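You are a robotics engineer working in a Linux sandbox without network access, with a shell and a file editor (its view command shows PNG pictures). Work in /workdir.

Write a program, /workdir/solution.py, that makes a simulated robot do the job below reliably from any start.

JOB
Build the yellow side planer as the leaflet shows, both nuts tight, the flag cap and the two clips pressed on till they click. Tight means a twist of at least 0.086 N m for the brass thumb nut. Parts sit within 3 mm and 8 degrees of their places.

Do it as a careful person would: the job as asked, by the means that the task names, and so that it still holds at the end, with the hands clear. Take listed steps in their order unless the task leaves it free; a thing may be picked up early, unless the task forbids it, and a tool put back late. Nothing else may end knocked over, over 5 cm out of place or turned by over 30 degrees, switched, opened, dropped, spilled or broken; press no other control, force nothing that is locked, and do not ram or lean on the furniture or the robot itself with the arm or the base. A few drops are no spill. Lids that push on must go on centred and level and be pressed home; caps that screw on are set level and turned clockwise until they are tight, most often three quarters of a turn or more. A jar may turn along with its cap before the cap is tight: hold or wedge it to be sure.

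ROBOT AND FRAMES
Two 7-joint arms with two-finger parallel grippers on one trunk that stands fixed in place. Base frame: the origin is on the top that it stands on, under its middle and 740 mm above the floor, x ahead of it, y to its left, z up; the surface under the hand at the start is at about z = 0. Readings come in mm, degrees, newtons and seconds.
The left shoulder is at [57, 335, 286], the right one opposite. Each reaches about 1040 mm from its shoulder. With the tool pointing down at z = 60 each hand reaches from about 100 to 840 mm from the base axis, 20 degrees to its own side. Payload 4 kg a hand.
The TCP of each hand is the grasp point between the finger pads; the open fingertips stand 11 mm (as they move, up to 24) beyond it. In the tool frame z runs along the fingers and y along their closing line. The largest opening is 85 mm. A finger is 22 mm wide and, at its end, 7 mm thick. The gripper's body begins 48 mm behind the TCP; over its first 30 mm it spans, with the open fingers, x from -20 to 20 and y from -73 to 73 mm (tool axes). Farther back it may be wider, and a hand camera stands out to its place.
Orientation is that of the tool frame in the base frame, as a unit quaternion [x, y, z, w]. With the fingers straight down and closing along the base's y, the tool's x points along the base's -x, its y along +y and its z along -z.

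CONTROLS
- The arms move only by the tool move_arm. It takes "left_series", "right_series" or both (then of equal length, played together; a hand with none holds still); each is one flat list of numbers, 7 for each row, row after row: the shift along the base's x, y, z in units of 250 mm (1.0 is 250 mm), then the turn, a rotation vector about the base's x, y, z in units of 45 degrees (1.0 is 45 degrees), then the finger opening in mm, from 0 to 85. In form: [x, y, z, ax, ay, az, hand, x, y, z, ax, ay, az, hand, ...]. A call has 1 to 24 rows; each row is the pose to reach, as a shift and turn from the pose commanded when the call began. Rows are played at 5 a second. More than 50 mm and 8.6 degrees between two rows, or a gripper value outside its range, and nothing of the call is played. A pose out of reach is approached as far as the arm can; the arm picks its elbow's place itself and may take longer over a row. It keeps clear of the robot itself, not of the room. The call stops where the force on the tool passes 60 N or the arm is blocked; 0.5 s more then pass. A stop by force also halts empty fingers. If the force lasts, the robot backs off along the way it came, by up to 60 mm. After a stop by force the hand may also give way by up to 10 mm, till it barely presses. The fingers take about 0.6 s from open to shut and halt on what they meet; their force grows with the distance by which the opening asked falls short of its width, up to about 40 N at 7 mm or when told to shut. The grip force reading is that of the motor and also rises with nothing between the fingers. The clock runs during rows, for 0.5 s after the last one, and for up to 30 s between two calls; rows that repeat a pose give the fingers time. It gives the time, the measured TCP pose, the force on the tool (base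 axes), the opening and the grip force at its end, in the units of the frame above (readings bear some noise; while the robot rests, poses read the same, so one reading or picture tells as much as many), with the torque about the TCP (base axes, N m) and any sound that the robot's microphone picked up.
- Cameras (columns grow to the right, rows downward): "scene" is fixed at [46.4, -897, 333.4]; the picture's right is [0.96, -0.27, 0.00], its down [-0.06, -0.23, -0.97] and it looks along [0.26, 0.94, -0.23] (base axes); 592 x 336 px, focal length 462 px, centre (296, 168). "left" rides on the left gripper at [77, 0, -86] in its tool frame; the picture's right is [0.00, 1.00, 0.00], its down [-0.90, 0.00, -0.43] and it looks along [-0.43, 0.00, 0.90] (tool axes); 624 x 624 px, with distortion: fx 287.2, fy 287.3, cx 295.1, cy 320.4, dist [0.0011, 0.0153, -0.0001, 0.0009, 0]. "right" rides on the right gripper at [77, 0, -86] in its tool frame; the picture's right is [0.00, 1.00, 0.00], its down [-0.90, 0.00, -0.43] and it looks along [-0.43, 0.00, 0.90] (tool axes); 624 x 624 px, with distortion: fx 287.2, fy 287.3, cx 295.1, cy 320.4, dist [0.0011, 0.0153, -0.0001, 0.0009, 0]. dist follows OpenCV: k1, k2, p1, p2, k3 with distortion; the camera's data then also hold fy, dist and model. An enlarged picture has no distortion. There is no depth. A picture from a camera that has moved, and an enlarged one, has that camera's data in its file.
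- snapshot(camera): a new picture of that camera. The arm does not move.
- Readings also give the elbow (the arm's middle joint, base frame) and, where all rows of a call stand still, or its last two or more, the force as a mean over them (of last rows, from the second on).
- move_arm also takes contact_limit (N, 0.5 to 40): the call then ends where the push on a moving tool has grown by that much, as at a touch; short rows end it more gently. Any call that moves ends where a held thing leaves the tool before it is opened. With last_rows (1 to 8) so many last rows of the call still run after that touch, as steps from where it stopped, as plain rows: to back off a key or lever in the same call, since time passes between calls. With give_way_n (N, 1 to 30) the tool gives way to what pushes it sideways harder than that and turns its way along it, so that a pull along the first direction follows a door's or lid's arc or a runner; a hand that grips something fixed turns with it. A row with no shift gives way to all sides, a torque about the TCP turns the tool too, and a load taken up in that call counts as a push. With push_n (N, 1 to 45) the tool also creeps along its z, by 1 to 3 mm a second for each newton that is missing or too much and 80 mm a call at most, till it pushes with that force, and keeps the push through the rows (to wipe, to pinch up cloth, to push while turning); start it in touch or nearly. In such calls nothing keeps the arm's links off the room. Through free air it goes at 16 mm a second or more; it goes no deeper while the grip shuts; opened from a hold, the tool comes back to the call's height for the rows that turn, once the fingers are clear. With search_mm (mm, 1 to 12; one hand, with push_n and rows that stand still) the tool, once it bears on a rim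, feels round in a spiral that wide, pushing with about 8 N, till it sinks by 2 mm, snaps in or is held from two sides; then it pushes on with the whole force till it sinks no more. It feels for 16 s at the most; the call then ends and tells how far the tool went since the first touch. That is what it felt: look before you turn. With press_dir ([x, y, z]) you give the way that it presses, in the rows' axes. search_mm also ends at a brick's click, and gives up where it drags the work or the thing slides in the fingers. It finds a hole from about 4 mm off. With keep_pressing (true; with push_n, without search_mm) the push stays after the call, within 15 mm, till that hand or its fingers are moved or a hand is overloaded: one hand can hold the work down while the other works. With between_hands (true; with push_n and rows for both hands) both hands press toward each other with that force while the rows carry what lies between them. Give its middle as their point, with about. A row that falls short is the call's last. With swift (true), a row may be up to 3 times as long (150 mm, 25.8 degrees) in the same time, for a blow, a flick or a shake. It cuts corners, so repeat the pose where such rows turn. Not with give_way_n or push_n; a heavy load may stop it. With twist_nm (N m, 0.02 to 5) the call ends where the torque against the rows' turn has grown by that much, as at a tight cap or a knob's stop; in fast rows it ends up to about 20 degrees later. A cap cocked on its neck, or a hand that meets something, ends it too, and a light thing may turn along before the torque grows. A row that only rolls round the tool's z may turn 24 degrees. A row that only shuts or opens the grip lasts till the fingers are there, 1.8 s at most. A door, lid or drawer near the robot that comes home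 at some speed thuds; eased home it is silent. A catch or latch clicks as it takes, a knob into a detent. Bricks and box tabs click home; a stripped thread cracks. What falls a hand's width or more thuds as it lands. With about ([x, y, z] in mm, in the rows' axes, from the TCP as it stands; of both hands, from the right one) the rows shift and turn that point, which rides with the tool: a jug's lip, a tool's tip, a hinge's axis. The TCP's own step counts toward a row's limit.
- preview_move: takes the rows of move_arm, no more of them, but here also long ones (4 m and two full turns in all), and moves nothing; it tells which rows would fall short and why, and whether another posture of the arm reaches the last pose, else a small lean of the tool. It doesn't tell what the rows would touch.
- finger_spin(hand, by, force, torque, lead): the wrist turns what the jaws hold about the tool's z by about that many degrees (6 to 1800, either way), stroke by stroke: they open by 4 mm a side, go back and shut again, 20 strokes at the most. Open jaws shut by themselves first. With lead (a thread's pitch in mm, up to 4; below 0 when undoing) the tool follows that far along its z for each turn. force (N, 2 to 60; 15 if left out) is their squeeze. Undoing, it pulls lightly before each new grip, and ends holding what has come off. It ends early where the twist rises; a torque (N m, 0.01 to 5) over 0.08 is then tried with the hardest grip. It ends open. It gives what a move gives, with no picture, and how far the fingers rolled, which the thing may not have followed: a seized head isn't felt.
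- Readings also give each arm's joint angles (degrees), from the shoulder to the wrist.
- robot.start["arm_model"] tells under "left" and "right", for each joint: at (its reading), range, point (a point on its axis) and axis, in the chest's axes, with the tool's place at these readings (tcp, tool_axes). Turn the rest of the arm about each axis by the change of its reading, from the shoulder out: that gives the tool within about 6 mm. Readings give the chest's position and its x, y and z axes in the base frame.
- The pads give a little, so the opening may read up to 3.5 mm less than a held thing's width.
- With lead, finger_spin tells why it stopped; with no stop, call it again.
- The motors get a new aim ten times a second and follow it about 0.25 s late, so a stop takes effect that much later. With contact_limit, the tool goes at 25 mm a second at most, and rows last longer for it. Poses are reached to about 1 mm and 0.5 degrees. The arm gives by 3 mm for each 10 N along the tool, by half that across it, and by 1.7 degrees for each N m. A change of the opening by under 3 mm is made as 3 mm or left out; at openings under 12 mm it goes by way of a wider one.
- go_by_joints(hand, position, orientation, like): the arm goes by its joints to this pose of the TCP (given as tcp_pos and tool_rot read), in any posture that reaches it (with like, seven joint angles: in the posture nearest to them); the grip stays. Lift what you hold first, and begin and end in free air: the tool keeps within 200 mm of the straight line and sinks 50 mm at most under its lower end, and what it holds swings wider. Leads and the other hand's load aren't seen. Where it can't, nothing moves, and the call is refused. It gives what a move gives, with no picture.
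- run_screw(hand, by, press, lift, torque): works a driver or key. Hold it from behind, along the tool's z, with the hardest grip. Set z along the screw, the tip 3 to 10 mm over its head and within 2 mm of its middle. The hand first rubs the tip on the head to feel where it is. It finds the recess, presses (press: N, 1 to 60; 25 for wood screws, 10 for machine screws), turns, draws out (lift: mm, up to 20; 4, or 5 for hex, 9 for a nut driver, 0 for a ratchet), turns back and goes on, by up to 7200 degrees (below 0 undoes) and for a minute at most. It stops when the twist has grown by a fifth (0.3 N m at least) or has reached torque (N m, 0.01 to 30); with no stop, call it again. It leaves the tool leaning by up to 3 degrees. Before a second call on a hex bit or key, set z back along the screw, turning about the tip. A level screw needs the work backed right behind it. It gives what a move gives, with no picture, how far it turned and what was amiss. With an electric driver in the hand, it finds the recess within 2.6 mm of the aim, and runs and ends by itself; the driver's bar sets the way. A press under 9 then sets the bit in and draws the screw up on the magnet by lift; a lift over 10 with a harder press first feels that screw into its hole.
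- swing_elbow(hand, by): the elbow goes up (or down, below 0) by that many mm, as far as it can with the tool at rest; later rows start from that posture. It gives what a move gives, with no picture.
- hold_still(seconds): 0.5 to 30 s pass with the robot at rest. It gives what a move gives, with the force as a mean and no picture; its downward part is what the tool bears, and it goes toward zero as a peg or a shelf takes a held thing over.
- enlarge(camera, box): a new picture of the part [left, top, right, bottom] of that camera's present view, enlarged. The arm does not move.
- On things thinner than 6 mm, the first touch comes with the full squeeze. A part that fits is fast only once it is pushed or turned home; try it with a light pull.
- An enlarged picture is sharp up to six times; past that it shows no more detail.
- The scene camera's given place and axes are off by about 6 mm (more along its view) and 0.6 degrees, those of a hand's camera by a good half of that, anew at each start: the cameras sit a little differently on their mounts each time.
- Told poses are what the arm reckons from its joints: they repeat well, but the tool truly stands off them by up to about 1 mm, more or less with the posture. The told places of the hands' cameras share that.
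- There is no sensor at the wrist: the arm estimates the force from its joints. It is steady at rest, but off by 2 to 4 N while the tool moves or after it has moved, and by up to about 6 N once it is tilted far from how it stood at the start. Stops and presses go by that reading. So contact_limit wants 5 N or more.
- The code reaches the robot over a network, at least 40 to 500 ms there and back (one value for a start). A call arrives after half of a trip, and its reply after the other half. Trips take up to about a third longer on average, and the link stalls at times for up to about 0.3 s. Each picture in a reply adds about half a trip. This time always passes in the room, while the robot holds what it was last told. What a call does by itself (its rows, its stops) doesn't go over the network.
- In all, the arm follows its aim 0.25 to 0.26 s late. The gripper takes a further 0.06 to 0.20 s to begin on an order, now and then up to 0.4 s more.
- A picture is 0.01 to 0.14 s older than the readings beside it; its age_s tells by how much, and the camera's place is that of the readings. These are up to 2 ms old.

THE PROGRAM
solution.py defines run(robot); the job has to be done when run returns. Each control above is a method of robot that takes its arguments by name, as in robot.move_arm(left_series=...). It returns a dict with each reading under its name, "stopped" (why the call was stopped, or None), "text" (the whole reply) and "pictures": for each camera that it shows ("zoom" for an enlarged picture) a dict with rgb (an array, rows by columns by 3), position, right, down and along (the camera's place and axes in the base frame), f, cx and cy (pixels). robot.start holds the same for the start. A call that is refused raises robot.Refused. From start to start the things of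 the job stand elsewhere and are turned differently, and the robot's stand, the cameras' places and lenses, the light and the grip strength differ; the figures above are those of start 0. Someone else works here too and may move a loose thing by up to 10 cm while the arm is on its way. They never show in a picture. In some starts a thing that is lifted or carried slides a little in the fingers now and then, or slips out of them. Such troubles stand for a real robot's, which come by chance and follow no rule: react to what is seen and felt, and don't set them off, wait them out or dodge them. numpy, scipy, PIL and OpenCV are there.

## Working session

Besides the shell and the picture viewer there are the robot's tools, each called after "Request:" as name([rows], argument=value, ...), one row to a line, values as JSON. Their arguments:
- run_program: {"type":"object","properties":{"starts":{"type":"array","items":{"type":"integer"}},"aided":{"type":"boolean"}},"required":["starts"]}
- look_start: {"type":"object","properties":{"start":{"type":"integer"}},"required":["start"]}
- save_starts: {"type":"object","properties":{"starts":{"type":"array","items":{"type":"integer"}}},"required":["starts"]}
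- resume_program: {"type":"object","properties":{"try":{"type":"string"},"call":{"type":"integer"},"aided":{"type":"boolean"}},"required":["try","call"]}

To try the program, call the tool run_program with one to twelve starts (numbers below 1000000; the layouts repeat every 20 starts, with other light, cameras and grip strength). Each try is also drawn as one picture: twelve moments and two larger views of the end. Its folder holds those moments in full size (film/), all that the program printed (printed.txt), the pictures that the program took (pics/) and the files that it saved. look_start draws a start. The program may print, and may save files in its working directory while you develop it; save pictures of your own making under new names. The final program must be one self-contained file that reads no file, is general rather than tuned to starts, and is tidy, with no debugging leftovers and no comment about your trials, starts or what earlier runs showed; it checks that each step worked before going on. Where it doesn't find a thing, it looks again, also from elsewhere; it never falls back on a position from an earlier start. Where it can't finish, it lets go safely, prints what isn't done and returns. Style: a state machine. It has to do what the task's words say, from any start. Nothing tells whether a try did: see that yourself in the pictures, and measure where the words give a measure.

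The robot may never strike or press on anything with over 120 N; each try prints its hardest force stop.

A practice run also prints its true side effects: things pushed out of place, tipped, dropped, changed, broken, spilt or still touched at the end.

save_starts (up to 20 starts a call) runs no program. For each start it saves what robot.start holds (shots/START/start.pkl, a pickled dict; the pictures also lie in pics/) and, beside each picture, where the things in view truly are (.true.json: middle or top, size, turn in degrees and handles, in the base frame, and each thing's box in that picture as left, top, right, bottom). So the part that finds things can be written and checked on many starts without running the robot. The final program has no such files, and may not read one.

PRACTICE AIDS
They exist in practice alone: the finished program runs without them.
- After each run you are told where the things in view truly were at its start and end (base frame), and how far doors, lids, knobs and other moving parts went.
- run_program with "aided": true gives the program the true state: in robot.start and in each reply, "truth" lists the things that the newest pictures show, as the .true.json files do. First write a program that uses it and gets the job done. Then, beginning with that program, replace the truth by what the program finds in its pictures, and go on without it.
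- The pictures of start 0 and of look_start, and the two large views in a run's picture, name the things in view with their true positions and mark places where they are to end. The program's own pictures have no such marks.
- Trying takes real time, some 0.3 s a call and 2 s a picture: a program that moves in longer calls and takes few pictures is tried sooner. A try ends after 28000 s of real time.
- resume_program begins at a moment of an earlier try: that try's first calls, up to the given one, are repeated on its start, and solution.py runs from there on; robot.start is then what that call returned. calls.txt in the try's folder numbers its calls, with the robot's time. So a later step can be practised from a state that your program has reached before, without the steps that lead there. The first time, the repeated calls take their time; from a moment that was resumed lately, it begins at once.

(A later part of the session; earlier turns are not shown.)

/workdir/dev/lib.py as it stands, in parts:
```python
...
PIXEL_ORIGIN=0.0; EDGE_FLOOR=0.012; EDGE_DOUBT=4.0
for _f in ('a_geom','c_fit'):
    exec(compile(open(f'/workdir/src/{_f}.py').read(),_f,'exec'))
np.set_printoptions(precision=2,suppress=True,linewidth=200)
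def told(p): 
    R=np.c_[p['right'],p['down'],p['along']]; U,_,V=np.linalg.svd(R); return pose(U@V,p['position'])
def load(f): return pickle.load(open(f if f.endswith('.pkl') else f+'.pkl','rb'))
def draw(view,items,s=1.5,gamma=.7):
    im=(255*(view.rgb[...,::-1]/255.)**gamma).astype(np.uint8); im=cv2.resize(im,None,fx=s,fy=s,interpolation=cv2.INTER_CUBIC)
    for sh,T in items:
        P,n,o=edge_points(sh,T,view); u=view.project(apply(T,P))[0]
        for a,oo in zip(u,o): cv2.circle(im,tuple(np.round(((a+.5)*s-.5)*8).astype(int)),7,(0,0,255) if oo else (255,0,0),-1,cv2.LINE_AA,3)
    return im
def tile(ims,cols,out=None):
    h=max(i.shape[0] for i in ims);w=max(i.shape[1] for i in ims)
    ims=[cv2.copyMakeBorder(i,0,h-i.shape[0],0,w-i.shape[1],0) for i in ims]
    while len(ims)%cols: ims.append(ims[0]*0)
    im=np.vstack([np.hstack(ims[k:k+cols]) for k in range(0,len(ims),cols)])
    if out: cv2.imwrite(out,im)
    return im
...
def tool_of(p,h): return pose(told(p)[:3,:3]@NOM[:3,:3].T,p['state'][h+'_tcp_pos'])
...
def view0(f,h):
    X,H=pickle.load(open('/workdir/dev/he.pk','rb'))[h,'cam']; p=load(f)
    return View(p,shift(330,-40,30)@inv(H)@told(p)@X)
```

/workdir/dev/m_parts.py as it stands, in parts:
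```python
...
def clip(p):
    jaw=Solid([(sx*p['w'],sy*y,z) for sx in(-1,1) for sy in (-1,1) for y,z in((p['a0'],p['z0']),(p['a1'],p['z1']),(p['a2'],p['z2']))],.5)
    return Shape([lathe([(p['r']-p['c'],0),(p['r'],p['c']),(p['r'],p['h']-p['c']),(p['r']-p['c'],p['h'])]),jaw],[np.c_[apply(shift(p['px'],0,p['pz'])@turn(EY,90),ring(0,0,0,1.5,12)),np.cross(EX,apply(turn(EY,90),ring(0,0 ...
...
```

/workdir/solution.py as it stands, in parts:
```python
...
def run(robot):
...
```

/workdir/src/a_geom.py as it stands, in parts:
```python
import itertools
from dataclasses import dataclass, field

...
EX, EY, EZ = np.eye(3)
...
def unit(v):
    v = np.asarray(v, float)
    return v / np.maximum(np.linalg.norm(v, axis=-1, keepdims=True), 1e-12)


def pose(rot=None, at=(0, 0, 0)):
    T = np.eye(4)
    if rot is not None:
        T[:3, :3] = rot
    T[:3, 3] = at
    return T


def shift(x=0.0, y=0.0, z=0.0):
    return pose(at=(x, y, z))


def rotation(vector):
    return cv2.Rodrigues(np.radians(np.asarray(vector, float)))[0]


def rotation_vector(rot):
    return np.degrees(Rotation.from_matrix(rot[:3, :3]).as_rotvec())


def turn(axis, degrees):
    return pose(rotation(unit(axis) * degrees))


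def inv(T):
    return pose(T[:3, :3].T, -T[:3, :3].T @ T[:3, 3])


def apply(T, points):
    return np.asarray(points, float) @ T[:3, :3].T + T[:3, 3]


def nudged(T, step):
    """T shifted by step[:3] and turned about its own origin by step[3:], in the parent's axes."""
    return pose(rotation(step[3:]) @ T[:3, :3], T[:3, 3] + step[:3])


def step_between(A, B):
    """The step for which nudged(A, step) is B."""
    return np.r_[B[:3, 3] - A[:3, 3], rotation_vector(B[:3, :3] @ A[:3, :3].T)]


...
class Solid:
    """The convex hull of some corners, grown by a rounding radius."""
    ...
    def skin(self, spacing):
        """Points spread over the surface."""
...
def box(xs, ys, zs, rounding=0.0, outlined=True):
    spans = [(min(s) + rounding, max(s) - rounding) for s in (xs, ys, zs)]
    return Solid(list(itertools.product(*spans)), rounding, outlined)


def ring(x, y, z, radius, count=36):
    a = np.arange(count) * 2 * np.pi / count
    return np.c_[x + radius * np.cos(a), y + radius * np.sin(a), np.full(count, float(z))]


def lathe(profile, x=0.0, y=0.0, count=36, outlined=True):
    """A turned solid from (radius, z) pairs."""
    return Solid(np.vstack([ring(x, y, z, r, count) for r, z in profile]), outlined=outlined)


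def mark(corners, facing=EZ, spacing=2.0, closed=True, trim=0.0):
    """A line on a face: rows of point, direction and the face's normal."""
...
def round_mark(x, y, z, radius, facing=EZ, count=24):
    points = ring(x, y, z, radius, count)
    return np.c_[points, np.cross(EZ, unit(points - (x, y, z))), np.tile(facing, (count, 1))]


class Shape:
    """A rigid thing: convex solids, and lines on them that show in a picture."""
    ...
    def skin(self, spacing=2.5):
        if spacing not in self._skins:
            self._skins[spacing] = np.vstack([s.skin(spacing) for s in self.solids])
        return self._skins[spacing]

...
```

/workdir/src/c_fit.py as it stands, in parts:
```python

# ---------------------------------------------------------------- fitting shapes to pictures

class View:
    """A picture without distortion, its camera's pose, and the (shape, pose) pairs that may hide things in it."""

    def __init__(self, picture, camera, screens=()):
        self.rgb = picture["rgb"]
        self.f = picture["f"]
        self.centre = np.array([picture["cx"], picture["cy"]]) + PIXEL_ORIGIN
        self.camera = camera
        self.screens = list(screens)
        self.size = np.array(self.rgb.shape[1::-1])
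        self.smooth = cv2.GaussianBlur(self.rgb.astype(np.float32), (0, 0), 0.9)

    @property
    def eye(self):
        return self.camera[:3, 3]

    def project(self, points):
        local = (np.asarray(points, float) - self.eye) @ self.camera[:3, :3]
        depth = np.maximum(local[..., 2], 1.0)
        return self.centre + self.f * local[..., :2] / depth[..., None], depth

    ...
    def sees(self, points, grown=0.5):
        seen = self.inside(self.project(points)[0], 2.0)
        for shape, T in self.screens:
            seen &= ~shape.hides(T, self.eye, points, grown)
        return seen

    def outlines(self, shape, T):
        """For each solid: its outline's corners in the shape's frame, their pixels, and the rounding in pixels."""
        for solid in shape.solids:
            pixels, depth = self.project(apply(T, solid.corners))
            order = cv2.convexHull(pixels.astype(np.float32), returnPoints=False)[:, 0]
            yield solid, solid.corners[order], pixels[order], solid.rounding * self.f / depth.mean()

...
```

View /workdir/v/a.png

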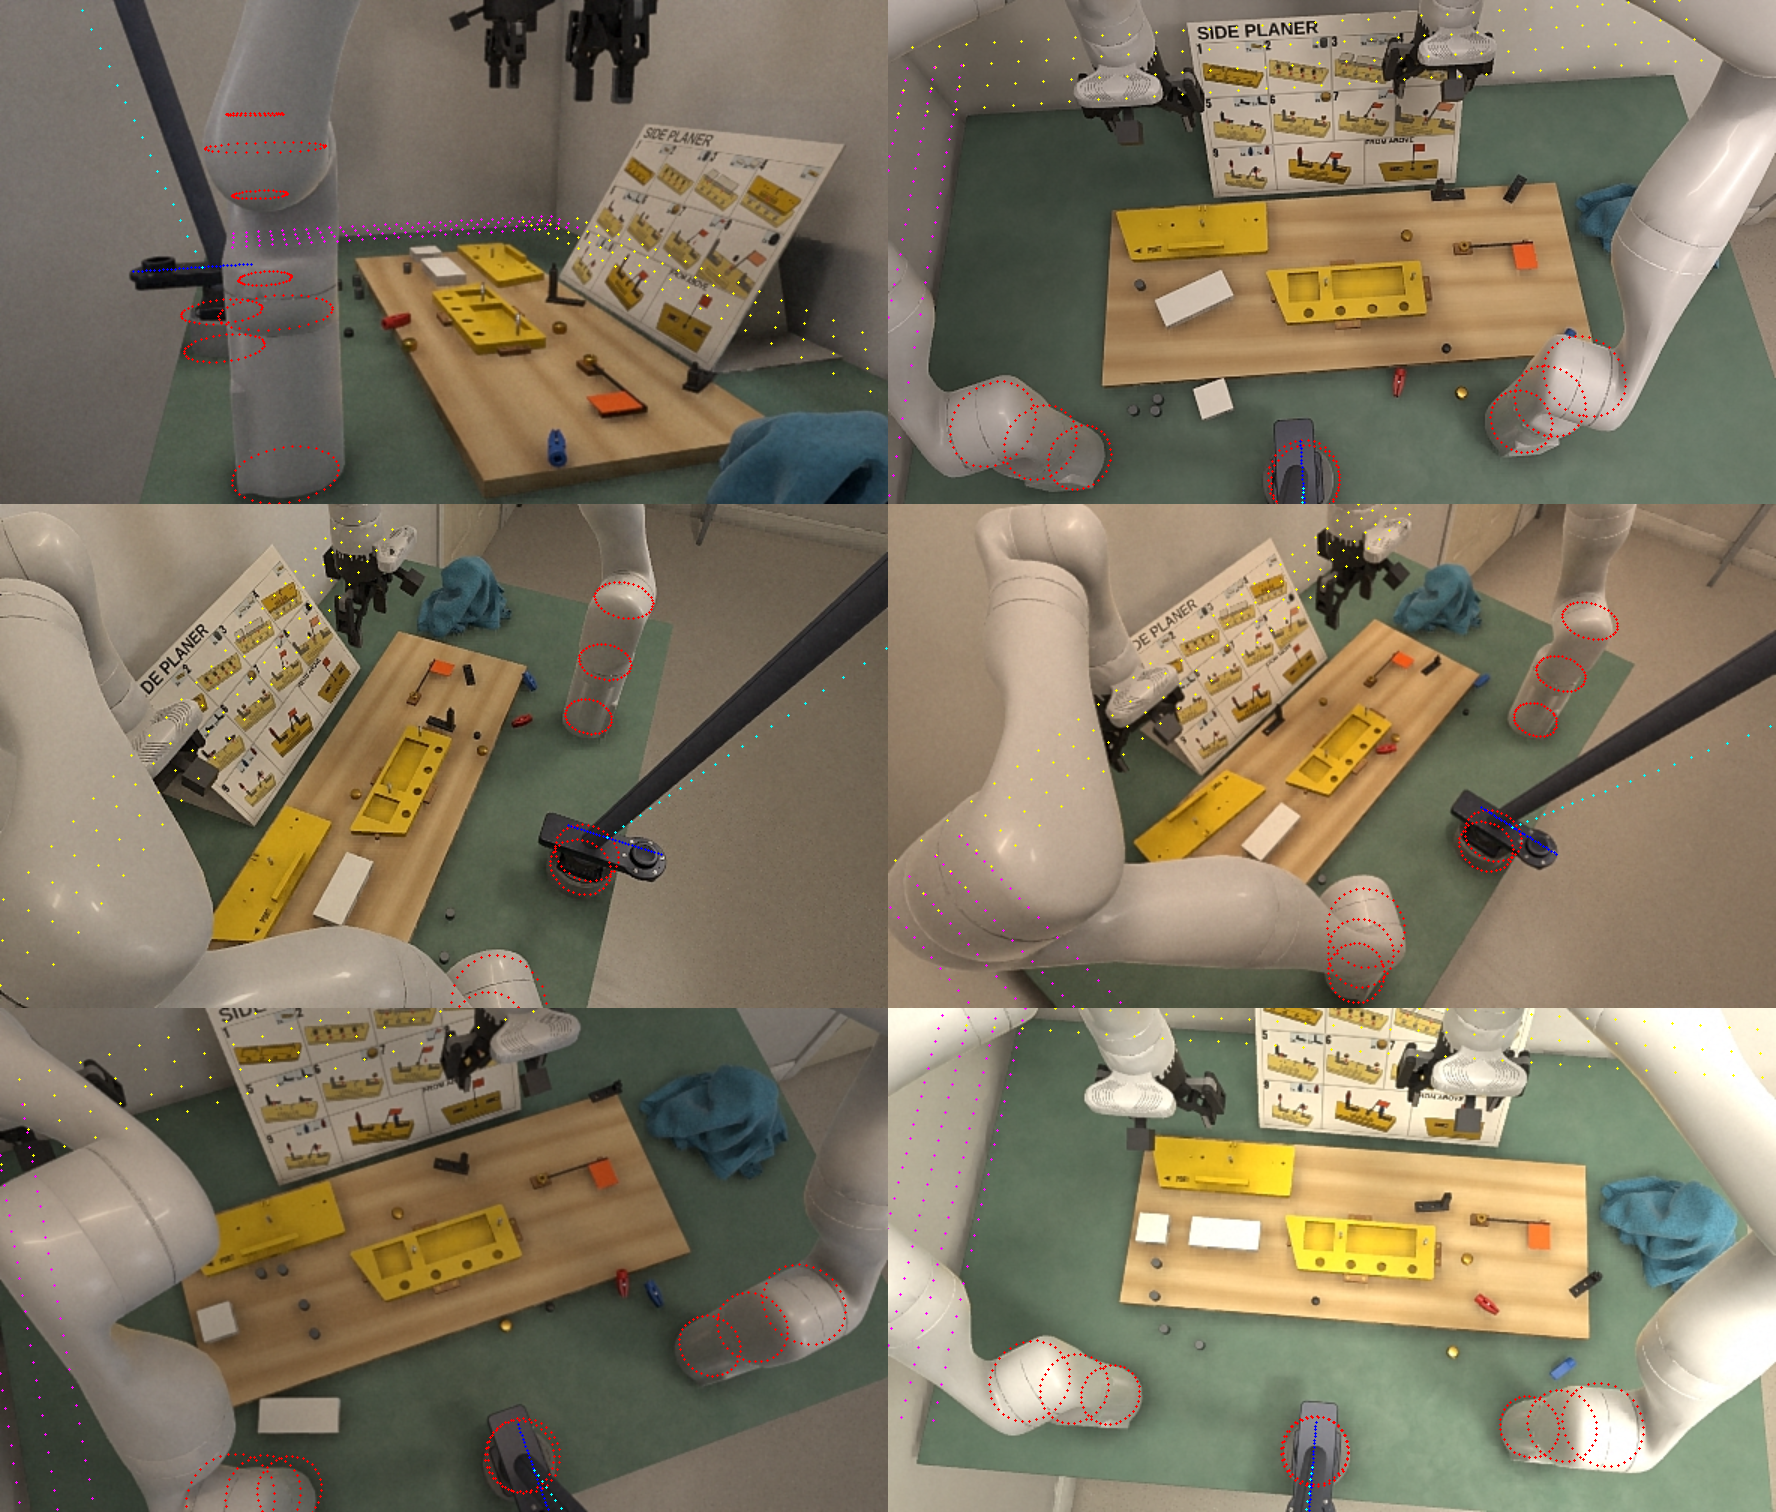

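```bash
cd /workdir && python3 - <<'E'
import sys;sys.path.insert(0,'dev')
from lib import *
s=pickle.load(open('runs/004_start0/start.pkl','rb'));log=pickle.load(open('runs/004_start0/log.pkl','rb'))
cmd={h:np.array(s[h+'_tcp_pos']) for h in('left','right')};prev=s;k=0
for n,kw,r in log:
    if 'left_tcp_pos' not in r: continue
    for h in cmd:
        if h+'_series' in kw:
            d=np.array(kw[h+'_series'][-7:-4])*250;cmd[h]=cmd[h]+d
            k+=1
            if k<45: print(h[0],d,'acc',r[h+'_tcp_pos']-cmd[h],'step',np.array(r[h+'_tcp_pos'])-prev[h+'_tcp_pos']-d,'OUT' if 'out of' in r['text'] else '')
            if 'out of' in r['text']: cmd[h]=np.array(r[h+'_tcp_pos'])
    prev=r
print(log[5][2]['text'])
E
sed -i 's/return View(p,shift(330,-40,30)@inv(H)@told(p)@X)/return View(p,shift(330,-40,31)@inv(H)@told(p)@X)/' dev/lib.py; python3 dev/m_parts.py | tail -20;  python3 dev/m_parts2.py | head -4
```

```text
r [ -24.8 -173.5  -23.3] acc [-0.1 -0.7 -0.5] step [-0.1 -0.7 -0.5] 
l [  55.3 -142.4 -163.7] acc [0.3 0.1 0.7] step [0.3 0.1 0.8] 
l [ -0.3  -0.1 -50.8] acc [0.3 0.5 0.4] step [ 0.   0.4 -0.3] 
l [ 0.   0.  50.3] acc [ 0.  -0.4 -0. ] step [-0.3 -0.9 -0.4] 
l [-88.86   0.5    0.4 ] acc [-0.14  1.   -0.1 ] step [-0.14  1.4  -0.1 ] 
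l [  0.14  -1.4  -70.96] acc [-0.29 -0.2  -0.34] step [-0.14 -1.2  -0.24] 
l [ 0.   0.  71.3] acc [ 0.01  0.4  -0.24] step [0.3 0.6 0.1] 
l [89.  80.6 -0.1] acc [ 0.01 -1.    0.06] step [ 0.  -1.4  0.3] 
l [  0.    1.4 -50.3] acc [ 0.41 -0.6   0.56] step [0.4 0.4 0.5] 
l [ 0.   0.  49.5] acc [ 0.01 -0.7  -0.44] step [-0.4 -0.1 -1. ] 
l [-89.16  -0.3    1.  ] acc [-0.03 -0.1  -0.64] step [-0.04  0.6  -0.2 ] 
l [  0.04  -0.6  -70.86] acc [-0.58 -0.1  -0.37] step [-0.54  0.    0.26] 
l [ 0.   0.  70.8] acc [ 0.02 -0.4   0.23] step [ 0.6 -0.3  0.6] 
l [89.1 80.3 -0.6] acc [ 0.42  0.3  -0.27] step [ 0.4  0.7 -0.5] 
l [ -0.4  -0.7 -49.5] acc [ 0.02 -0.5  -0.67] step [-0.4 -0.8 -0.4] 
l [ 0.   0.  50.4] acc [-0.38 -0.3  -0.17] step [-0.4  0.2  0.5] 
l [-88.36   0.6   -0.5 ] acc [-0.52  0.   -0.17] step [-0.14  0.3   0.  ] 
l [  0.14  -0.3  -71.06] acc [ 0.33 -0.4  -0.11] step [ 0.86 -0.4   0.06] 
l [ 0.  0. 71.] acc [-0.77  0.2  -0.01] step [-1.1  0.6  0.1] 
l [-23.6   9.8  -0.1] acc [-0.67 -0.4  -0.71] step [ 0.1 -0.6 -0.7] 
l [ -0.1   0.6 -52.3] acc [-0.27 -0.5  -0.81] step [ 0.4 -0.1 -0.1] 
l [ 0.   0.  53.1] acc [ 0.13 -0.1   0.09] step [0.4 0.4 0.9] 
l [-89.96  -0.3   -0.9 ] acc [-0.51 -0.1  -0.61] step [-0.64  0.   -0.7 ] 
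l [  0.64   0.   -73.36] acc [-0.26 -0.5  -0.35] step [ 0.26 -0.4   0.26] 
l [ 0.   0.  73.8] acc [-0.66 -0.5  -0.15] step [-0.4  0.   0.2] 
l [202.3 -89.6  -0.2] acc [0.04 0.4  0.55] step [0.7 0.9 0.7] 
l [ -0.7  -0.9 -30.7] acc [-0.86  0.4  -0.05] step [-0.9  0.  -0.6] 
l [ 0.   0.  30.6] acc [-0.66 -0.5  -0.45] step [ 0.2 -0.9 -0.4] 
l [-84.3   0.9   0.4] acc [ 0.24 -0.6  -0.75] step [ 0.9 -0.1 -0.3] 
l [ -0.9   0.1 -59.7] acc [-0.36 -0.5  -0.65] step [-0.6  0.1  0.1] 
l [ 0.   0.  59.9] acc [-0.56 -0.5  -0.15] step [-0.2  0.   0.5] 
l [-39.35  -0.1   -0.5 ] acc [-0.31 -0.1  -0.45] step [ 0.25  0.4  -0.3 ] 
l [ -0.25  -0.4  -72.36] acc [ 0.44 -0.1  57.21] step [ 0.75  0.   57.66] OUT
l [ 0.  0. 15.] acc [-0.4 -0.1 -0.5] step [-0.4 -0.1 -0.5] 
l [-118.2    4.1    0.5] acc [-0.5 -0.5  0.3] step [-0.1 -0.4  0.8] 
l [  0.1   0.4 -83.8] acc [-0.6 -0.2 -0.1] step [-0.1  0.3 -0.4] 
l [ 0.   0.  83.4] acc [-0.6 -0.2  0.4] step [0.  0.  0.5] 
l [  48.1 -254.3   -0.5] acc [-0.5  1.   0.7] step [0.1 1.2 0.3] 
l [ -0.1  -1.2 -30.3] acc [-0.5  0.7  0.7] step [ 0.  -0.3  0. ] 
l [ 0.  0. 30.] acc [-0.1 -0.2  0.9] step [ 0.4 -0.9  0.2] 
l [-0.4  1.2 -0.2] acc [ 0.1 -0.2 -0.1] step [ 0.2  0.  -1. ] 
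l [ -0.2   0.  -29. ] acc [-0.7  0.8  0.3] step [-0.8  1.   0.4] 
l [ 0.   0.  29.6] acc [-0.1 -0.1  0.9] step [ 0.6 -0.9  0.6] 
l [ 0.2 -0.1 -0.6] acc [-0.2 -0.1  0.6] step [-0.1  0.  -0.3] 
time: 10.0
left_tcp_pos: [435.7, 131.4, 169.9]
left_tool_rot: [-0.003, 0.996, -0.002, 0.087]
left_ft_force: [0.0, -0.9, -1.2]
left_moment: [0.24, -0.05, 0.15]
left_grip_width: 85.2
left_finger_force: 0.1
left_joint angles: [-3.0, 27.4, -47.6, 110.4, 36.4, 48.0, 115.6]
left_elbow: [248.9, 347.1, 660.9]
right_tcp_pos: [399.8, -350.0, 299.6]
right_tool_rot: [0.0, 1.0, 0.001, 0.001]
right_ft_force: [-1.2, 1.1, 0.6]
right_moment: [-0.1, -0.12, 0.06]
right_grip_width: 85.2
right_finger_force: 0.0
right_joint angles: [-45.7, 9.6, -48.7, 101.0, 7.5, 72.7, 175.3]
right_elbow: [99.8, -382.2, 701.0]
left joints allow a turn about the tool's z of: [90.0, -360.0]
chest position: [0.1, -0.1, 285.7]
chest axes: [[1.0, 0.0, 0.0], [0.0, 1.0, 0.0], [0.0, 0.0, 1.0]]
== tow [487.18 -18.97  18.57] 0.74
{'w': 8.92, 'y0': -9.79, 'y1': 46.64, 't': 4.74, 'r': 0.02, 'pw': 6.06, 'pl': 6.01, 'pc': 37.92, 'h': 49.28, 'r2': 1.79, 'pr': 2.96, 'top': 60.16, 'ch': 2.88, 'h1': 2.88, 'h2': 2.32, 'hy': 19.98} rms 0.06454680573626445
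== tail [ 508.89 -293.13   18.13] 0.75
{'w': 8.99, 'y0': -9.44, 'y1': 45.77, 't': 3.9, 'r': 0.34, 'pw': 5.88, 'pl': 5.84, 'pc': 36.27, 'h': 20.09, 'r2': 0.94, 'pr': 2.97, 'top': 29.7, 'ch': 1.4, 'h1': 2.69, 'h2': 2.57, 'hy': 18.32} rms 0.06663556108974329
== nut [ 412.94 -118.25   17.98] 0.75
{'r': 9.02, 'h1': 10.04, 'r2': 6.88, 'h': 11.8} rms 0.07329431723090601
== slug [282.08 214.01  17.98] 0.87
{'r': 7.43, 'c': 0.22, 'h': 17.44} rms 0.05719368128170035
== foam [335.55 299.5   17.08] 0.94
{'a': 24.52, 'b': 24.47, 'r': 1.5} rms 0.02137278970673565
== red [194.93 -47.96  24.97] 0.72
{'r': 7.98, 'c': 1.04, 'h': 11.38, 'w': 6.94, 'a0': 6.56, 'z0': 11.29, 'a1': 6.72, 'z1': 24.41, 'a2': 3.09, 'z2': 41.3, 'px': 7.42, 'pz': 20.89} rms 0.06964480148694244
== blue [ 276.07 -418.21   25.03] 0.8
{'r': 7.96, 'c': 0.84, 'h': 11.02, 'w': 6.43, 'a0': 6.9, 'z0': 11.6, 'a1': 6.86, 'z1': 24.22, 'a2': 3.12, 'z2': 41.2, 'px': 7.27, 'pz': 21.0} rms 0.07216374927250639
== flag [ 394.98 -239.11   25.73] 0.63
{'r': 7.24, 'h': 8.55, 'L': 115.6, 'w': 1.99, 's0': 2.29, 's1': 4.34, 'f0': 81.4, 'fw': 44.47, 'z0': 1.31, 'z1': 5.37, 'b': 3.96} rms 0.052957573157255584
== tow [487.13 -19.03  18.33] 0.74
{'t': 4.79, 'r': 0.21, 'h': 49.18, 'r2': 1.64, 'top': 58.33, 'h1': 2.89, 'h2': 2.33} rms 0.06166875194223969
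== tail [ 508.44 -293.45   17.75] 0.83
{'t': 4.34, 'r': 0.59, 'h': 20.58, 'r2': 1.53, 'top': 29.82, 'h1': 2.9, 'h2': 2.34} rms 0.05713668748639501
```

```bash
cd /workdir && python3 - <<'E'
import sys;sys.path.insert(0,'dev')
from lib import *
for h,tag in(('left','calL'),('right','calR')):
  for k in range(7):
    p=load(f'runs/004_start0/{tag}{k}');T=tool_of(p,h);print(h,(inv(T)@told(p))[:3,3],p['position'],np.array(p['right'])*1000,[k for k in p if k not in('rgb','state')] if k==0 else '',p['f'],p['cx'],p['cy'])
for n in range(0,20,3):
    s=pickle.load(open(f'shots/{n}/start.pkl','rb'))
    for h in('left','right'):
        p=s['pictures'][h];T=pose(Rotation.from_quat(s[h+'_tool_rot']).as_matrix(),s[h+'_tcp_pos']);print(n,h,step_between(NOM,inv(T)@told(p)),p['f'],p['cx'],p['cy'],s['chest position'],s['arm_model'][h]['point'][0])
E
python3 dev/m_he.py | grep -v '^ *\[' ; python3 dev/m_ik.py | head -30
```

```text
left [ 76.06   0.87 -85.05] [254.1 -39.5 225.2] [  -0.9 1000.    -0. ] ['position', 'right', 'down', 'along', 'f', 'cx', 'cy', 'age_s'] 469.6 313.4 345.5
left [ 75.97  -0.23 -85.27] [ 290.9 -104.7  225.6] [-865.4  501.1   -5.4]  469.6 315.1 347.9
left [ 76.63  -0.57 -84.81] [ 369.1 -105.4  224.9] [-865.1 -501.6    0.3]  469.9 312.6 347.1
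left [ 77.28  -0.77 -85.4 ] [407.5 -38.9 225. ] [    1.7 -1000.      2.3]  469.6 313.4 347.1
left [ 76.33  -0.23 -84.96] [ 330.6 -177.7  187.7] [-1000.      1.5     4.1]  469.6 313.4 348.6
left [ 76.59   0.84 -85.04] [177.8 -39.3 174.9] [  -5.7 1000.     0.8]  472.1 315.1 344.1
left [ 76.03   0.98 -85.44] [324.  -40.8 239.8] [  -5.1 1000.     3.4]  469.9 311.0 345.5
right [ 75.52   0.16 -87.58] [254.4 -38.9 227.5] [  -1.6 1000.    -6.5] ['position', 'right', 'down', 'along', 'f', 'cx', 'cy', 'age_s'] 469.6 313.4 345.5
right [ 75.91  -0.88 -87.68] [ 292.4 -106.8  227.3] [-869.1  494.7    0.2]  469.6 315.1 343.9
right [ 77.46  -0.81 -87.56] [ 364.3 -108.6  247.1] [-885.6 -464.5   -2.8]  509.1 316.9 365.9
right [ 77.54  -1.03 -87.37] [ 363.1 -108.6  257.7] [-885.6 -464.5   -3.4]  529.0 319.0 378.1
right [ 76.19  -1.1  -87.47] [ 331.2 -178.8  189.4] [-1000.     -5.2    -2.3]  468.4 314.2 345.4
right [ 75.03   0.27 -86.84] [178.6 -40.3 176.7] [  -4.2 1000.    -3.5]  469.9 312.6 345.5
right [ 76.33  -0.07 -87.98] [324.5 -40.3 242. ] [   2.9 1000.    -3.2]  469.6 311.8 344.7
0 left [-0.8   0.97  0.5   0.02  0.04 -0.09] 287.2 295.1 320.4 [0.1, -0.1, 285.7] [60.0, 330.0, -128.3]
0 right [-1.47 -0.03 -1.55  0.07 -0.   -0.1 ] 287.2 295.1 320.4 [0.1, -0.1, 285.7] [60.0, -330.0, -128.3]
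3 left [ 0.4  -0.7   0.7  -0.01 -0.02 -0.01] 287.2 295.1 320.4 [0.0, -0.1, 285.7] [60.0, 330.0, -128.3]
3 right [-1.4   0.55  2.7  -0.04 -0.05  0.03] 287.2 295.1 320.4 [0.0, -0.1, 285.7] [60.0, -330.0, -128.3]
6 left [ 0.1  -0.65  0.7   0.01  0.07  0.02] 287.2 295.1 320.4 [0.0, 0.1, 285.8] [60.0, 330.0, -128.3]
6 right [ 1.   -0.4  -1.6   0.01  0.04 -0.01] 287.2 295.1 320.4 [0.0, 0.1, 285.8] [60.0, -330.0, -128.3]
9 left [-0.87  0.15  0.75  0.    0.05  0.07] 287.2 295.1 320.4 [-0.1, -0.1, 285.8] [60.0, 330.0, -128.3]
9 right [-1.4  -0.5  -1.7   0.04  0.04  0.03] 287.2 295.1 320.4 [-0.1, -0.1, 285.8] [60.0, -330.0, -128.3]
12 left [-1.17 -0.55  0.75 -0.03  0.09  0.03] 287.2 295.1 320.4 [-0.1, -0.0, 285.8] [60.0, 330.0, -128.3]
12 right [-0.8  -1.3  -0.8  -0.07  0.05  0.01] 287.2 295.1 320.4 [-0.1, -0.0, 285.8] [60.0, -330.0, -128.3]
15 left [ 0.63  0.07  0.64  0.05 -0.04  0.  ] 287.2 295.1 320.4 [0.0, -0.0, 285.8] [60.0, 330.0, -128.3]
15 right [ 0.2   1.15 -1.5   0.   -0.01  0.07] 287.2 295.1 320.4 [0.0, -0.0, 285.8] [60.0, -330.0, -128.3]
18 left [-0.1   0.9   0.6  -0.07  0.06  0.09] 287.2 295.1 320.4 [0.0, -0.0, 286.0] [60.0, 330.0, -128.3]
18 right [-0.7   0.8  -1.6  -0.03  0.05  0.06] 287.2 295.1 320.4 [0.0, -0.0, 286.0] [60.0, -330.0, -128.3]
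angle check [-0.    0.02 -0.09]
right tcp [ 6.8  -0.11 -6.24  0.19  0.05 -0.04 -0.09  0.39  2.28 -0.04  0.06  0.21] 0.16458299879153548
right cam [-0.19 -3.52 -8.81  0.05 -0.18 -0.07  1.17  0.41  4.06 -0.04  0.06  0.15] 0.17276043187059492
angle check [ 0.03  0.04 -0.07]
left tcp [-1.75 -0.44  1.64 -0.33 -0.   -0.42 -1.09  0.37  0.75  0.02  0.12  0.09] 0.24640612282690158
left cam [-0.58  0.75  2.01 -0.    0.48 -0.23 -0.53  1.08  0.06  0.02  0.12  0.09] 0.21055534905397438
(array([[  60.  ,  330.  ,  157.4 ],
       [  60.03,  335.33,  285.7 ],
       [  59.99,  341.76,  496.07],
       [  60.01,  335.35,  706.52],
       [  60.02,  328.97,  914.98],
       [  60.04,  328.81, 1020.85],
       [  60.03,  328.69, 1188.35]]), array([[ 0.,  0., -1.],
       [-0.,  1.,  0.],
       [-0.,  0.,  1.],
       [-0.,  1., -0.],
       [ 0., -0.,  1.],
       [ 0.,  1., -0.],
       [ 0., -0.,  1.]]))
(array([[  60.  , -330.  ,  157.4 ],
       [  60.  , -335.41,  285.7 ],
       [  60.03, -341.78,  496.13],
       [  60.01, -335.35,  706.49],
       [  60.05, -328.97,  914.96],
       [  59.99, -328.85, 1020.89],
       [  59.98, -328.61, 1188.39]]), array([[ 0.,  0.,  1.],
       [-0.,  1.,  0.],
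       [-0.,  0., -1.],
       [-0.,  1., -0.],
       [-0., -0., -1.],
       [-0.,  1.,  0.],
       [-0., -0., -1.]]))
r [-45.9   9.6 -48.7 101.    7.4  72.6 175.4] move 34.0 err [-7.  1. -9. -0.  2.  0. -2.]
l [ -3.3  42.5 -47.3  84.8  32.7  67.2 131. ] move 27.0 err [ 0. -0.  0. -0. -0. -0.  0.]
l [ -3.   27.4 -47.6 110.4  36.4  48.  115.6] move 26.0 err [ 0. -0.  0. -0. -0. -0.  0.]
l [-14.1  40.  -48.3  90.   31.9  65.  138.4] move 23.0 err [ 0. -0.  0. -0. -0.  0.  0.]
```

```bash
cd /workdir && cat > src/b_parts.py <<'E'


# ---------------------------------------------------------------- the parts (each with z = 0 at its underside)

OUTLINE = [(-45, -125), (-45, 95), (45, 125), (45, -125)]
HALF_THICKNESS = 13.0                       # of the hull and of the cover
STUDS = [(13, 30), (13, -108)]              # bow, stern
SLUG_HOLES = [(-31, y) for y in (-90, -40, 10, 60)]
POCKETS = [(-95, 20), (40, 90)]             # their ends along y; both span x from -12 to 38
POCKET_DEPTH = 10.0
PIVOT = (8, -20)
PLATE_THICKNESS = 4.7
BOARD_TOP = 18.0


def flat(points, z):
    return [(x, y, z) for x, y in points]


def rectangle(xs, ys):
    return [(xs[0], ys[0]), (xs[1], ys[0]), (xs[1], ys[1]), (xs[0], ys[1])]


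def slab():
    return Solid(flat(OUTLINE, 0) + flat(OUTLINE, HALF_THICKNESS), outlined=False)


def hull_shape():
    top = HALF_THICKNESS
    studs = [lathe([(2.5, top), (2.5, top + 27.8), (1.45, top + 28.8)], x, y, 12, False) for x, y in STUDS]
    pockets = [mark(flat(rectangle((-12, 38), ends), top), trim=1.5) for ends in POCKETS]
    return Shape([slab()] + studs, [mark(flat(OUTLINE, top), trim=6)] + pockets)


def cover_shape():
    top = HALF_THICKNESS
    solids = [slab(), box((-35, -25), (-55, 35), (top - 3, top + 14), 1.5, False),
              lathe([(3, top), (3, top + 17.2), (2.2, top + 18)], *PIVOT, 16, False)]
    solids += [lathe([(2, top), (2, top + 4.5)], 13, y, 12, False) for y in (50, -90)]
    solids += [box((35, 43), (PIVOT[1] + 2.5 * s, PIVOT[1] + 5.5 * s), (top - 1, top + 8), 0, False) for s in (-1, 1)]
    arrow = mark(flat([(-35.4, 79.9), (-24.8, 79.9), (-30.1, 90.9)], top), spacing=1.2, trim=0.6)
    return Shape(solids, [mark(flat(OUTLINE, top), trim=6), arrow] + [round_mark(x, y, top, 2.9) for x, y in STUDS])


def bracket_shape(post, height):
    """A plate with its stud hole at the origin, and a post with a peg on top at y = post."""
    return Shape([box((-9, 9), (-10, post + 9), (0, PLATE_THICKNESS), 0.5),
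                  box((-6, 6), (post - 6, post + 6), (1, height), 1.55),
                  lathe([(3, height - 1), (3, height + 8), (1.8, height + 9.2)], 0, post, 16)],
                 [round_mark(0, 0, PLATE_THICKNESS, 2.9), round_mark(0, post - 18, PLATE_THICKNESS, 2.35)])


def foam_shape(length):
    half = length / 2
    return Shape([box((-24.5, 24.5), (-half, half), (0, 18), 1.6)])


def slug_shape():
    return Shape([lathe([(7.0, 0), (7.45, 0.5), (7.45, 17.4), (7.0, 17.9)])],
                 [round_mark(0, 0, 17.7, 7.25), round_mark(0, 0, 0.2, 7.25, -EZ)])


def nut_shape():
    return Shape([lathe([(8.5, 0), (9.0, 0.6), (9.0, 10.3), (6.9, 12.5)])], [round_mark(0, 0, 0, 3.2, -EZ)])


def cap_shape():
    return Shape([lathe([(6.5, 0), (6.8, 0.4), (6.8, 8.0), (5.0, 12.0)])], [round_mark(0, 0, 0, 3.2, -EZ)])


def flag_shape():
    return Shape([lathe([(7.25, 0), (7.25, 7.9), (6.55, 8.6)]), box((5, 115.5), (-2, 2), (1.5, 5.5), 0.7),
                  box((80.8, 115.5), (-45, 0), (2.5, 4.5), 0.3)], [round_mark(0, 0, 8.6, 3.95)])


def clip_shape():
    jaws = [(x * 6.35, y * half, z) for x in (-1, 1) for y in (-1, 1) for half, z in ((6.8, 11.5), (6.8, 24.2), (3.1, 41.2))]
    return Shape([lathe([(7.0, 0), (7.95, 0.9), (7.95, 11.2)]), Solid(jaws, 0.5)],
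                 [np.c_[ring(0, 0, 0, 1.5, 10)[:, [2, 0, 1]] + (7.3 * s, 0, 20.9),
                        np.cross(EX, ring(0, 0, 0, 1, 10)[:, [2, 0, 1]]), np.tile(s * EX, (10, 1))] for s in (-1, 1)])


# ---------------------------------------------------------------- the hand (in the tool's frame)

def fingertip(opening):
    """How far the fingertips stand beyond the TCP."""
    return float(np.sqrt(57.15 ** 2 - (opening / 2 - 5.2) ** 2) - 33.0)


def pad(opening, side):
    tip, a = fingertip(opening), np.radians(np.linspace(0, 90, 7))
    profile = [(s * (5.9 + 5.1 * np.cos(t)), tip - 5.1 + 5.1 * np.sin(t)) for s in (-1, 1) for t in a]
    profile += [(-11, tip - 37.5), (11, tip - 37.5)]
    return Solid([(x, side * (opening / 2 + y), z) for x, z in profile for y in (0, 6.5)])


@functools.lru_cache(None)
def hand_shape(opening):
    """The pads first, then the fingers' backs, their links and the gripper's body."""
    tip, half = fingertip(opening), opening / 2
    solids = [pad(opening, s) for s in (-1, 1)]
    solids += [box((-7.5, 7.5), (s * (half + 6), s * (half + 14)), (tip - 40, tip - 5.5), 0, False) for s in (-1, 1)]
    for s in (-1, 1):
        knuckle = [(half + 1, tip - 37), (half + 17, tip - 36), (half + 33, tip - 45), (half + 33, tip - 54), (half + 1, tip - 50)]
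        outer = [(half + 22, tip - 50), (half + 33, tip - 46), (70, -68), (70, -92), (30, -96)]
        inner = [(half + 2, tip - 42), (half + 14, tip - 42), (20, -80), (6, -80)]
        for outline, depth in ((knuckle, 14), (outer, 14), (inner, 19.5)):
            solids.append(Solid([(x, s * y, z) for x in (-depth, depth) for y, z in outline], outlined=False))
    solids += [box((-20, 20), (-22, 22), (-100, -50), 0, False), lathe([(30, -72), (39, -95), (45, -170)], count=12, outlined=False),
               box((-55, -29), (-18, 18), (-122, -80), 0, False)]
    return Shape(solids)


CAMERA_HOUSINGS = [box((40, 102), (-17, 17), (-118, -80)), box((35, 77), (-47, 47), (-167, -138))]


@functools.lru_cache(None)
def hand_probes(opening):
    """Points on the hand, and the room that each of them needs."""
    solids = hand_shape(opening).solids + CAMERA_HOUSINGS
    grades = [(2.5, 0.8)] * 2 + [(3.0, 1.0)] * 2 + [(5.0, 3.0)] * 7 + [(14.0, 8.0)] * 4
    skins = [solid.skin(spacing) for solid, (spacing, _) in zip(solids, grades)]
    return np.vstack(skins), np.concatenate([np.full(len(skin), room) for skin, (_, room) in zip(skins, grades)])
E
cat > src/d_arm.py <<'E'


# ---------------------------------------------------------------- the arms

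class Setback(Exception):
    """A move did not go as planned; the step has to be taken up anew."""


class Chain:
    """An arm's kinematics."""

    SWIVELS = (0, -35, 35, -70, 70)

    def __init__(self, model, chest):
        self.limits = np.array(model["range"])
        self.axes, self.points = unit(model["axis"]), np.array(model["point"]) + chest
        self.home = pose(np.array(model["tool_axes"]).T, np.array(model["tcp"]) + chest)
        self.home, self.points, self.axes = self.forward(-np.array(model["at"]))
        self.signs = np.sign(self.axes.sum(axis=1))
        self.shoulder = np.r_[self.points[0, :2], self.points[1, 2]]
        self.wrist = apply(inv(self.home), self.points[5])

    def forward(self, joints):
        """The tool's pose, and a point on each joint's axis with its direction."""
        rot, at, points, axes = np.eye(3), np.zeros(3), np.empty((7, 3)), np.empty((7, 3))
        for k, (point, axis) in enumerate(zip(self.points, self.axes)):
            points[k], axes[k] = rot @ point + at, rot @ axis
            rot = rot @ rotation(axis * joints[k])
            at = points[k] - rot @ point
        return pose(rot, at) @ self.home, points, axes

    def follow(self, joints, goal, rounds=2):
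        """The joints after a short step to the goal, made with the least joint motion."""
        for _ in range(rounds):
            tool, points, axes = self.forward(joints)
            slope = np.r_[np.radians(np.cross(axes, tool[:3, 3] - points)).T, axes.T]
            joints = joints + slope.T @ np.linalg.solve(slope @ slope.T + 1e-4 * np.eye(6), step_between(tool, goal))
        return joints

    def strain(self, joints):
        """Grows toward the joints' limits, and is infinite close to them."""
        spare = np.minimum(joints - self.limits[:, 0], self.limits[:, 1] - joints)
        if spare.min() < 3.0:
            return np.inf
        return float(np.sum(np.clip(1 - spare / (30, 20, 30, 12, 40, 15, 25), 0, 1) ** 2)
                     + 0.3 * (joints[2] / 70) ** 2 + 0.3 * (joints[4] / 90) ** 2)

    def postures(self, goal):
        """Rough joint angles that reach the goal with the elbow up, the easiest first."""
        upper, fore = np.diff(self.points[[1, 3, 5], 2])
        x, y, z = apply(goal, self.wrist) - self.shoulder
        bend = (x * x + y * y + z * z - upper ** 2 - fore ** 2) / (2 * upper * fore)
        found = []
        for swivel in np.radians(self.SWIVELS) if abs(bend) < 0.95 else ():
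            out = fore * np.sqrt(1 - bend ** 2)
            if x * x + y * y <= (out * np.sin(swivel)) ** 2:
                continue
            ahead = np.sqrt(x * x + y * y - (out * np.sin(swivel)) ** 2)
            arm = np.degrees([np.arctan2(y, x) - np.arctan2(out * np.sin(swivel), ahead),
                              np.arctan2(ahead, z) - np.arctan2(out * np.cos(swivel), upper + fore * bend),
                              swivel, np.arccos(bend)])
            rest = functools.reduce(np.matmul, [rotation(axis * a) for axis, a in zip((EZ, EY, EZ, EY), arm)]).T
            rest = rest @ goal[:3, :3] @ self.home[:3, :3].T
            for s in (1, -1):
                wrist = np.degrees([np.arctan2(s * rest[1, 2], s * rest[0, 2]), s * np.arccos(np.clip(rest[2, 2], -1, 1)),
                                    np.arctan2(s * rest[2, 1], -s * rest[2, 0])])
                joints = np.r_[arm, wrist] * self.signs
                found.append((self.strain(joints), joints))
        return sorted((entry for entry in found if entry[0] < np.inf), key=lambda entry: entry[0])

    def bones(self, joints):
        """Centres of balls that fill the arm: six for the upper arm, then the forearm and the wrist."""
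        tool, points, _ = self.forward(joints)
        return np.vstack([np.linspace(points[1], points[3], 6), np.linspace(points[3], points[5], 6)[1:],
                          np.linspace(points[5], apply(tool, (0, 0, -170)), 4)[1:]])


def line(start, goal, step, turn_step):
    """Poses from the start (left out) to the goal."""
    change = step_between(start, goal)
    count = int(max(np.linalg.norm(change[:3]) / step, np.linalg.norm(change[3:]) / turn_step) + 0.999) or 1
    return [nudged(start, change * k / count) for k in range(1, count + 1)]


class Link:
    """The robot, and its newest readings."""

    def __init__(self, robot):
        self.robot = robot
        self.readings = robot.start

    def call(self, control, **arguments):
        try:
            reply = getattr(self.robot, control)(**arguments)
        except self.robot.Refused as refusal:
            raise Setback(f"{control} was refused: {refusal}") from refusal
        if "left_tcp_pos" in reply:
            self.readings = reply
        return reply


class Arm:
    """One arm with its hand and camera. Poses are in the frame that both arms share."""

    PITCH = np.radians(25.5)
    NOMINAL_MOUNT = pose(np.c_[EY, (-np.cos(PITCH), 0, -np.sin(PITCH)), (-np.sin(PITCH), 0, np.cos(PITCH))], (77, 0, -86))

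    def __init__(self, link, name):
        start = link.robot.start
        self.link = link
        self.name = name
        self.chain = Chain(start["arm_model"][name], np.array(start["chest position"]))
        self.lens = start["pictures"][name]
        self.mount = self.NOMINAL_MOUNT
        self.offset = np.zeros(3)           # from what this arm tells to the shared frame
        self.aim = self.tool                # the pose last commanded
        self.opening = min(85.0, self.width)

    def reading(self, what):
        return np.array(self.link.readings[f"{self.name}_{what}"], float)

    @property
    def tool(self):
        return pose(Rotation.from_quat(self.reading("tool_rot")).as_matrix(), self.reading("tcp_pos") + self.offset)

    @property
    def joints(self):
        return self.reading("joint angles")

    @property
    def width(self):
        return float(self.reading("grip_width"))

    def play(self, poses, openings=None, **options):
        """Runs through the poses, one for each row. Returns the last reply; a stop ends the run."""
        openings = [self.opening] * len(poses) if openings is None else openings
        for first in range(0, len(poses), 24):
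            chunk, widths = poses[first:first + 24], openings[first:first + 24]
            rows = [np.r_[step_between(self.aim, goal) / (250, 250, 250, 45, 45, 45), width] for goal, width in zip(chunk, widths)]
            reply = self.link.call("move_arm", **{f"{self.name}_series": np.ravel(rows).tolist()}, **options)
            self.aim, self.opening = chunk[-1], widths[-1]
            if reply["stopped"] or options.keys() & {"push_n", "give_way_n"} or "out of reach" in reply["text"]:
                self.aim = self.tool
            if reply["stopped"]:
                break
        return reply

    def move(self, *goals, step=30.0, **options):
        """Goes through the goals in straight lines, in free air."""
        poses = [self.aim]
        for goal in goals:
            poses += line(poses[-1], goal, step, 6.0)
        reply = self.play(poses[1:], **options)
        miss = step_between(self.tool, goals[-1])
        if reply["stopped"] or np.linalg.norm(miss[:3]) > 6 or np.linalg.norm(miss[3:]) > 3:
            self.aim = self.tool
            raise Setback(f"the {self.name} arm was stopped: {reply['stopped'] or 'it fell short'}")

    def feel(self, goal, force, step=3.0):
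        """Goes straight toward the goal till it meets that force. Tells whether it did."""
        return bool(self.play(line(self.aim, goal, step, 2.0), contact_limit=force)["stopped"])

    def set_opening(self, opening):
        self.play([self.aim], [float(np.clip(opening, 0, 85))])

    def go_by_joints(self, goal, joints):
        reply = self.link.call("go_by_joints", hand=self.name, position=(goal[:3, 3] - self.offset).tolist(),
                               orientation=Rotation.from_matrix(goal[:3, :3]).as_quat().tolist(), like=joints.tolist())
        self.aim = goal
        if reply["stopped"] or np.linalg.norm(step_between(self.tool, goal)) > 6:
            self.aim = self.tool
            raise Setback(f"the {self.name} arm was stopped: {reply['stopped'] or 'it fell short'}")

    def look(self, points=None, border=6.0):
        """A view that takes in the points with a border (mm), or all that the camera sees."""
        size = self.lens["rgb"].shape[0]
        middle, half = np.full(2, size / 2), size / 2
        if points is not None:
            pixels, depth = View(self.lens, self.tool @ self.mount).project(points)
            low, high = np.clip([pixels.min(axis=0), pixels.max(axis=0)], 0, size)
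            half = np.clip((high - low).max() / 2 + border * self.lens["f"] / np.median(depth), size / 12, size / 2)
            middle = np.clip((low + high) / 2, half, size - half)
        window = [int(round(v)) for v in np.r_[middle - half, middle + half]]
        picture = self.link.call("enlarge", camera=self.name, box=window)["pictures"]["zoom"]
        u, _, vt = np.linalg.svd(np.c_[picture["right"], picture["down"], picture["along"]])
        tool = pose(u @ vt @ self.NOMINAL_MOUNT[:3, :3].T, self.tool[:3, 3])
        return View(picture, tool @ self.mount, [(hand_shape(round(self.width, 1)), tool)], tool)
E
python3 - <<'E'
import re
s=open('/workdir/src/a_geom.py').read()
s=s.replace("import itertools\n","import functools\nimport itertools\n")
s=s.replace('''    return np.degrees(Rotation.from_matrix(rot[:3, :3]).as_rotvec())''','''    skew = np.array([rot[2, 1] - rot[1, 2], rot[0, 2] - rot[2, 0], rot[1, 0] - rot[0, 1]]) / 2
    cosine = (rot[0, 0] + rot[1, 1] + rot[2, 2] - 1) / 2
    if cosine < -0.9:
        return np.degrees(Rotation.from_matrix(rot[:3, :3]).as_rotvec())
    return np.degrees(skew / np.sinc(np.arctan2(np.sqrt(skew @ skew), cosine) / np.pi))''')
open('/workdir/src/a_geom.py','w').write(s)
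s=open('/workdir/src/c_fit.py').read()
s=s.replace('''# ---------------------------------------------------------------- fitting shapes to pictures
''','''# ---------------------------------------------------------------- fitting shapes to pictures

PIXEL_ORIGIN = 0.0
EDGE_FLOOR = 0.012      # the contrast from which a step in a picture counts as an edge
EDGE_DOUBT = 4.0        # neighbouring edge points err together, so each counts for less

''')
s=s.replace("def __init__(self, picture, camera, screens=()):","def __init__(self, picture, camera, screens=(), tool=None):")
s=s.replace('''        self.screens = list(screens)
''','''        self.screens = list(screens)
        self.tool = tool
''')
s=s.replace('''        self.smooth = cv2.GaussianBlur(self.rgb.astype(np.float32), (0, 0), 0.9)

''','''
    @functools.cached_property
    def smooth(self):
        return cv2.GaussianBlur(self.rgb.astype(np.float32), (0, 0), 0.9)

''')
open('/workdir/src/c_fit.py','w').write(s)
s=open('/workdir/dev/lib.py').read()
s=s.replace("for _f in ('a_geom','c_fit'):\n    exec(compile(open(f'/workdir/src/{_f}.py').read(),_f,'exec'))","for _f in sorted(glob.glob('/workdir/src/*.py')):\n    exec(compile(open(_f).read(),_f,'exec'))")
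open('/workdir/dev/lib.py','w').write(s)
E
cat > dev/t_kin.py <<'E'
from lib import *
import time
s=pickle.load(open('shots/0/start.pkl','rb'))
DOWN=pose(np.diag([-1.,1,-1]))
for h in('left','right'):
    c=Chain(s['arm_model'][h],np.array(s['chest position']));print(c.signs,c.wrist,c.home)
    for yaw in range(0,360,45):
        T=shift(330,-40,60)@turn(EZ,yaw)@DOWN
        P=c.postures(T);q=c.follow(P[0][1],T,4);print(yaw,round(P[0][0],2),P[0][1],q,np.abs(step_between(c.forward(q)[0],T)).max().round(3))
t=time.time();[c.postures(T) for _ in range(100)];print((time.time()-t)*10,'ms')
t=time.time();[c.follow(q,T) for _ in range(100)];print((time.time()-t)*10,'ms')
t=time.time();print(len(hand_probes(20)[0]),time.time()-t)
ims=[]
for f,h in(('calR0','right'),('finL25','left'),('finL55','left'),('finL14','left')):
    p=load('runs/004_start0/'+f);X=pickle.load(open('dev/he.pk','rb'))[h,'tcp'][0];v=View(p,X);g=p['state'][h+'_grip_width']
    im=draw(v,[(hand_shape(g),np.eye(4))],1,.5)
    for so,_,px,_ in v.outlines(hand_shape(g),np.eye(4)): cv2.polylines(im,[np.clip(px,-3000,3000).astype(np.int32)],True,(0,255,0),1)
    ims.append(im)
tile(ims,2,'v/a.png')
E
python3 dev/t_kin.py
```

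```text
[-1.  1.  1.  1.  1.  1.  1.] [  -0.07   -0.07 -309.5 ] [[  -1.      0.      0.     60.09]
 [  -0.     -1.     -0.    328.64]
 [   0.     -0.      1.   1330.35]
 [   0.      0.      0.      1.  ]]
0 0.0 [ 53.88  38.48   0.   102.91  -0.01  38.61 126.12] [ 53.71  38.47  -0.01 102.94   0.01  38.59 126.28] 0.0
45 0.0 [ 53.87  38.48   0.   102.92  -0.01  38.6   81.12] [ 53.71  38.46  -0.01 102.94   0.01  38.59  81.27] 0.0
90 0.0 [ 53.87  38.47   0.   102.93  -0.    38.59  36.13] [ 53.72  38.46  -0.01 102.95   0.01  38.59  36.27] 0.0
135 0.0 [ 53.88  38.46   0.   102.95   0.    38.59  -8.88] [ 53.72  38.47  -0.01 102.94   0.02  38.59  -8.74] 0.0
180 0.0 [ 53.89  38.46   0.   102.95   0.01  38.59 -53.89] [ 53.72  38.47  -0.01 102.93   0.02  38.6  -53.75] 0.0
225 0.0 [ 53.89  38.47   0.   102.94   0.01  38.59 -98.9 ] [ 53.72  38.48  -0.01 102.92   0.02  38.6  -98.74] 0.0
270 0.0 [  53.9    38.47    0.    102.93    0.     38.6  -143.9 ] [  53.71   38.48   -0.01  102.92    0.02   38.6  -143.73] 0.0
315 0.12 [ 31.33  43.19 -35.   102.91  33.85  44.81 141.18] [ 31.6   44.16 -34.62 102.    34.2   44.77 141.3 ] 0.0
[ 1.  1. -1.  1. -1.  1. -1.] [  -0.07    0.29 -309.5 ] [[  -1.      0.      0.     60.03]
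 [  -0.     -1.      0.   -328.66]
 [   0.      0.      1.   1330.39]
 [   0.      0.      0.      1.  ]]
0 0.0 [ 47.09  33.37  -0.   114.97  -0.01  31.66 132.93] [ 46.85  33.36  -0.01 115.01   0.01  31.63 133.12] 0.0
45 0.12 [ 22.75  37.9  -35.   115.    35.03  37.86 144.37] [ 22.99  38.89 -34.53 114.07  35.46  37.84 144.48] 0.0
90 0.0 [  47.1    33.34   -0.    115.04    0.     31.62 -137.1 ] [  46.86   33.35   -0.02  115.02    0.02   31.62 -136.9 ] 0.0
135 0.0 [ 47.08  33.33  -0.   115.07   0.01  31.6  -92.08] [ 46.86  33.35  -0.02 115.03   0.02  31.62 -91.89] 0.0
180 0.0 [ 47.05  33.33  -0.   115.06   0.01  31.6  -47.04] [ 46.85  33.34  -0.02 115.04   0.01  31.61 -46.88] 0.0
225 0.0 [ 47.02  33.35  -0.   115.03   0.    31.62  -2.02] [ 46.85  33.34  -0.01 115.04   0.01  31.62  -1.87] 0.0
270 0.0 [ 47.03  33.36  -0.   114.99  -0.    31.64  42.98] [ 46.84  33.35  -0.01 115.03   0.01  31.62  43.13] 0.0
315 0.0 [ 47.05  33.37  -0.   114.96  -0.01  31.66  87.96] [ 46.85  33.35  -0.01 115.01   0.01  31.63  88.13] 0.0
0.40778160095214844 ms
0.25761842727661133 ms
3790 0.03318285942077637
```

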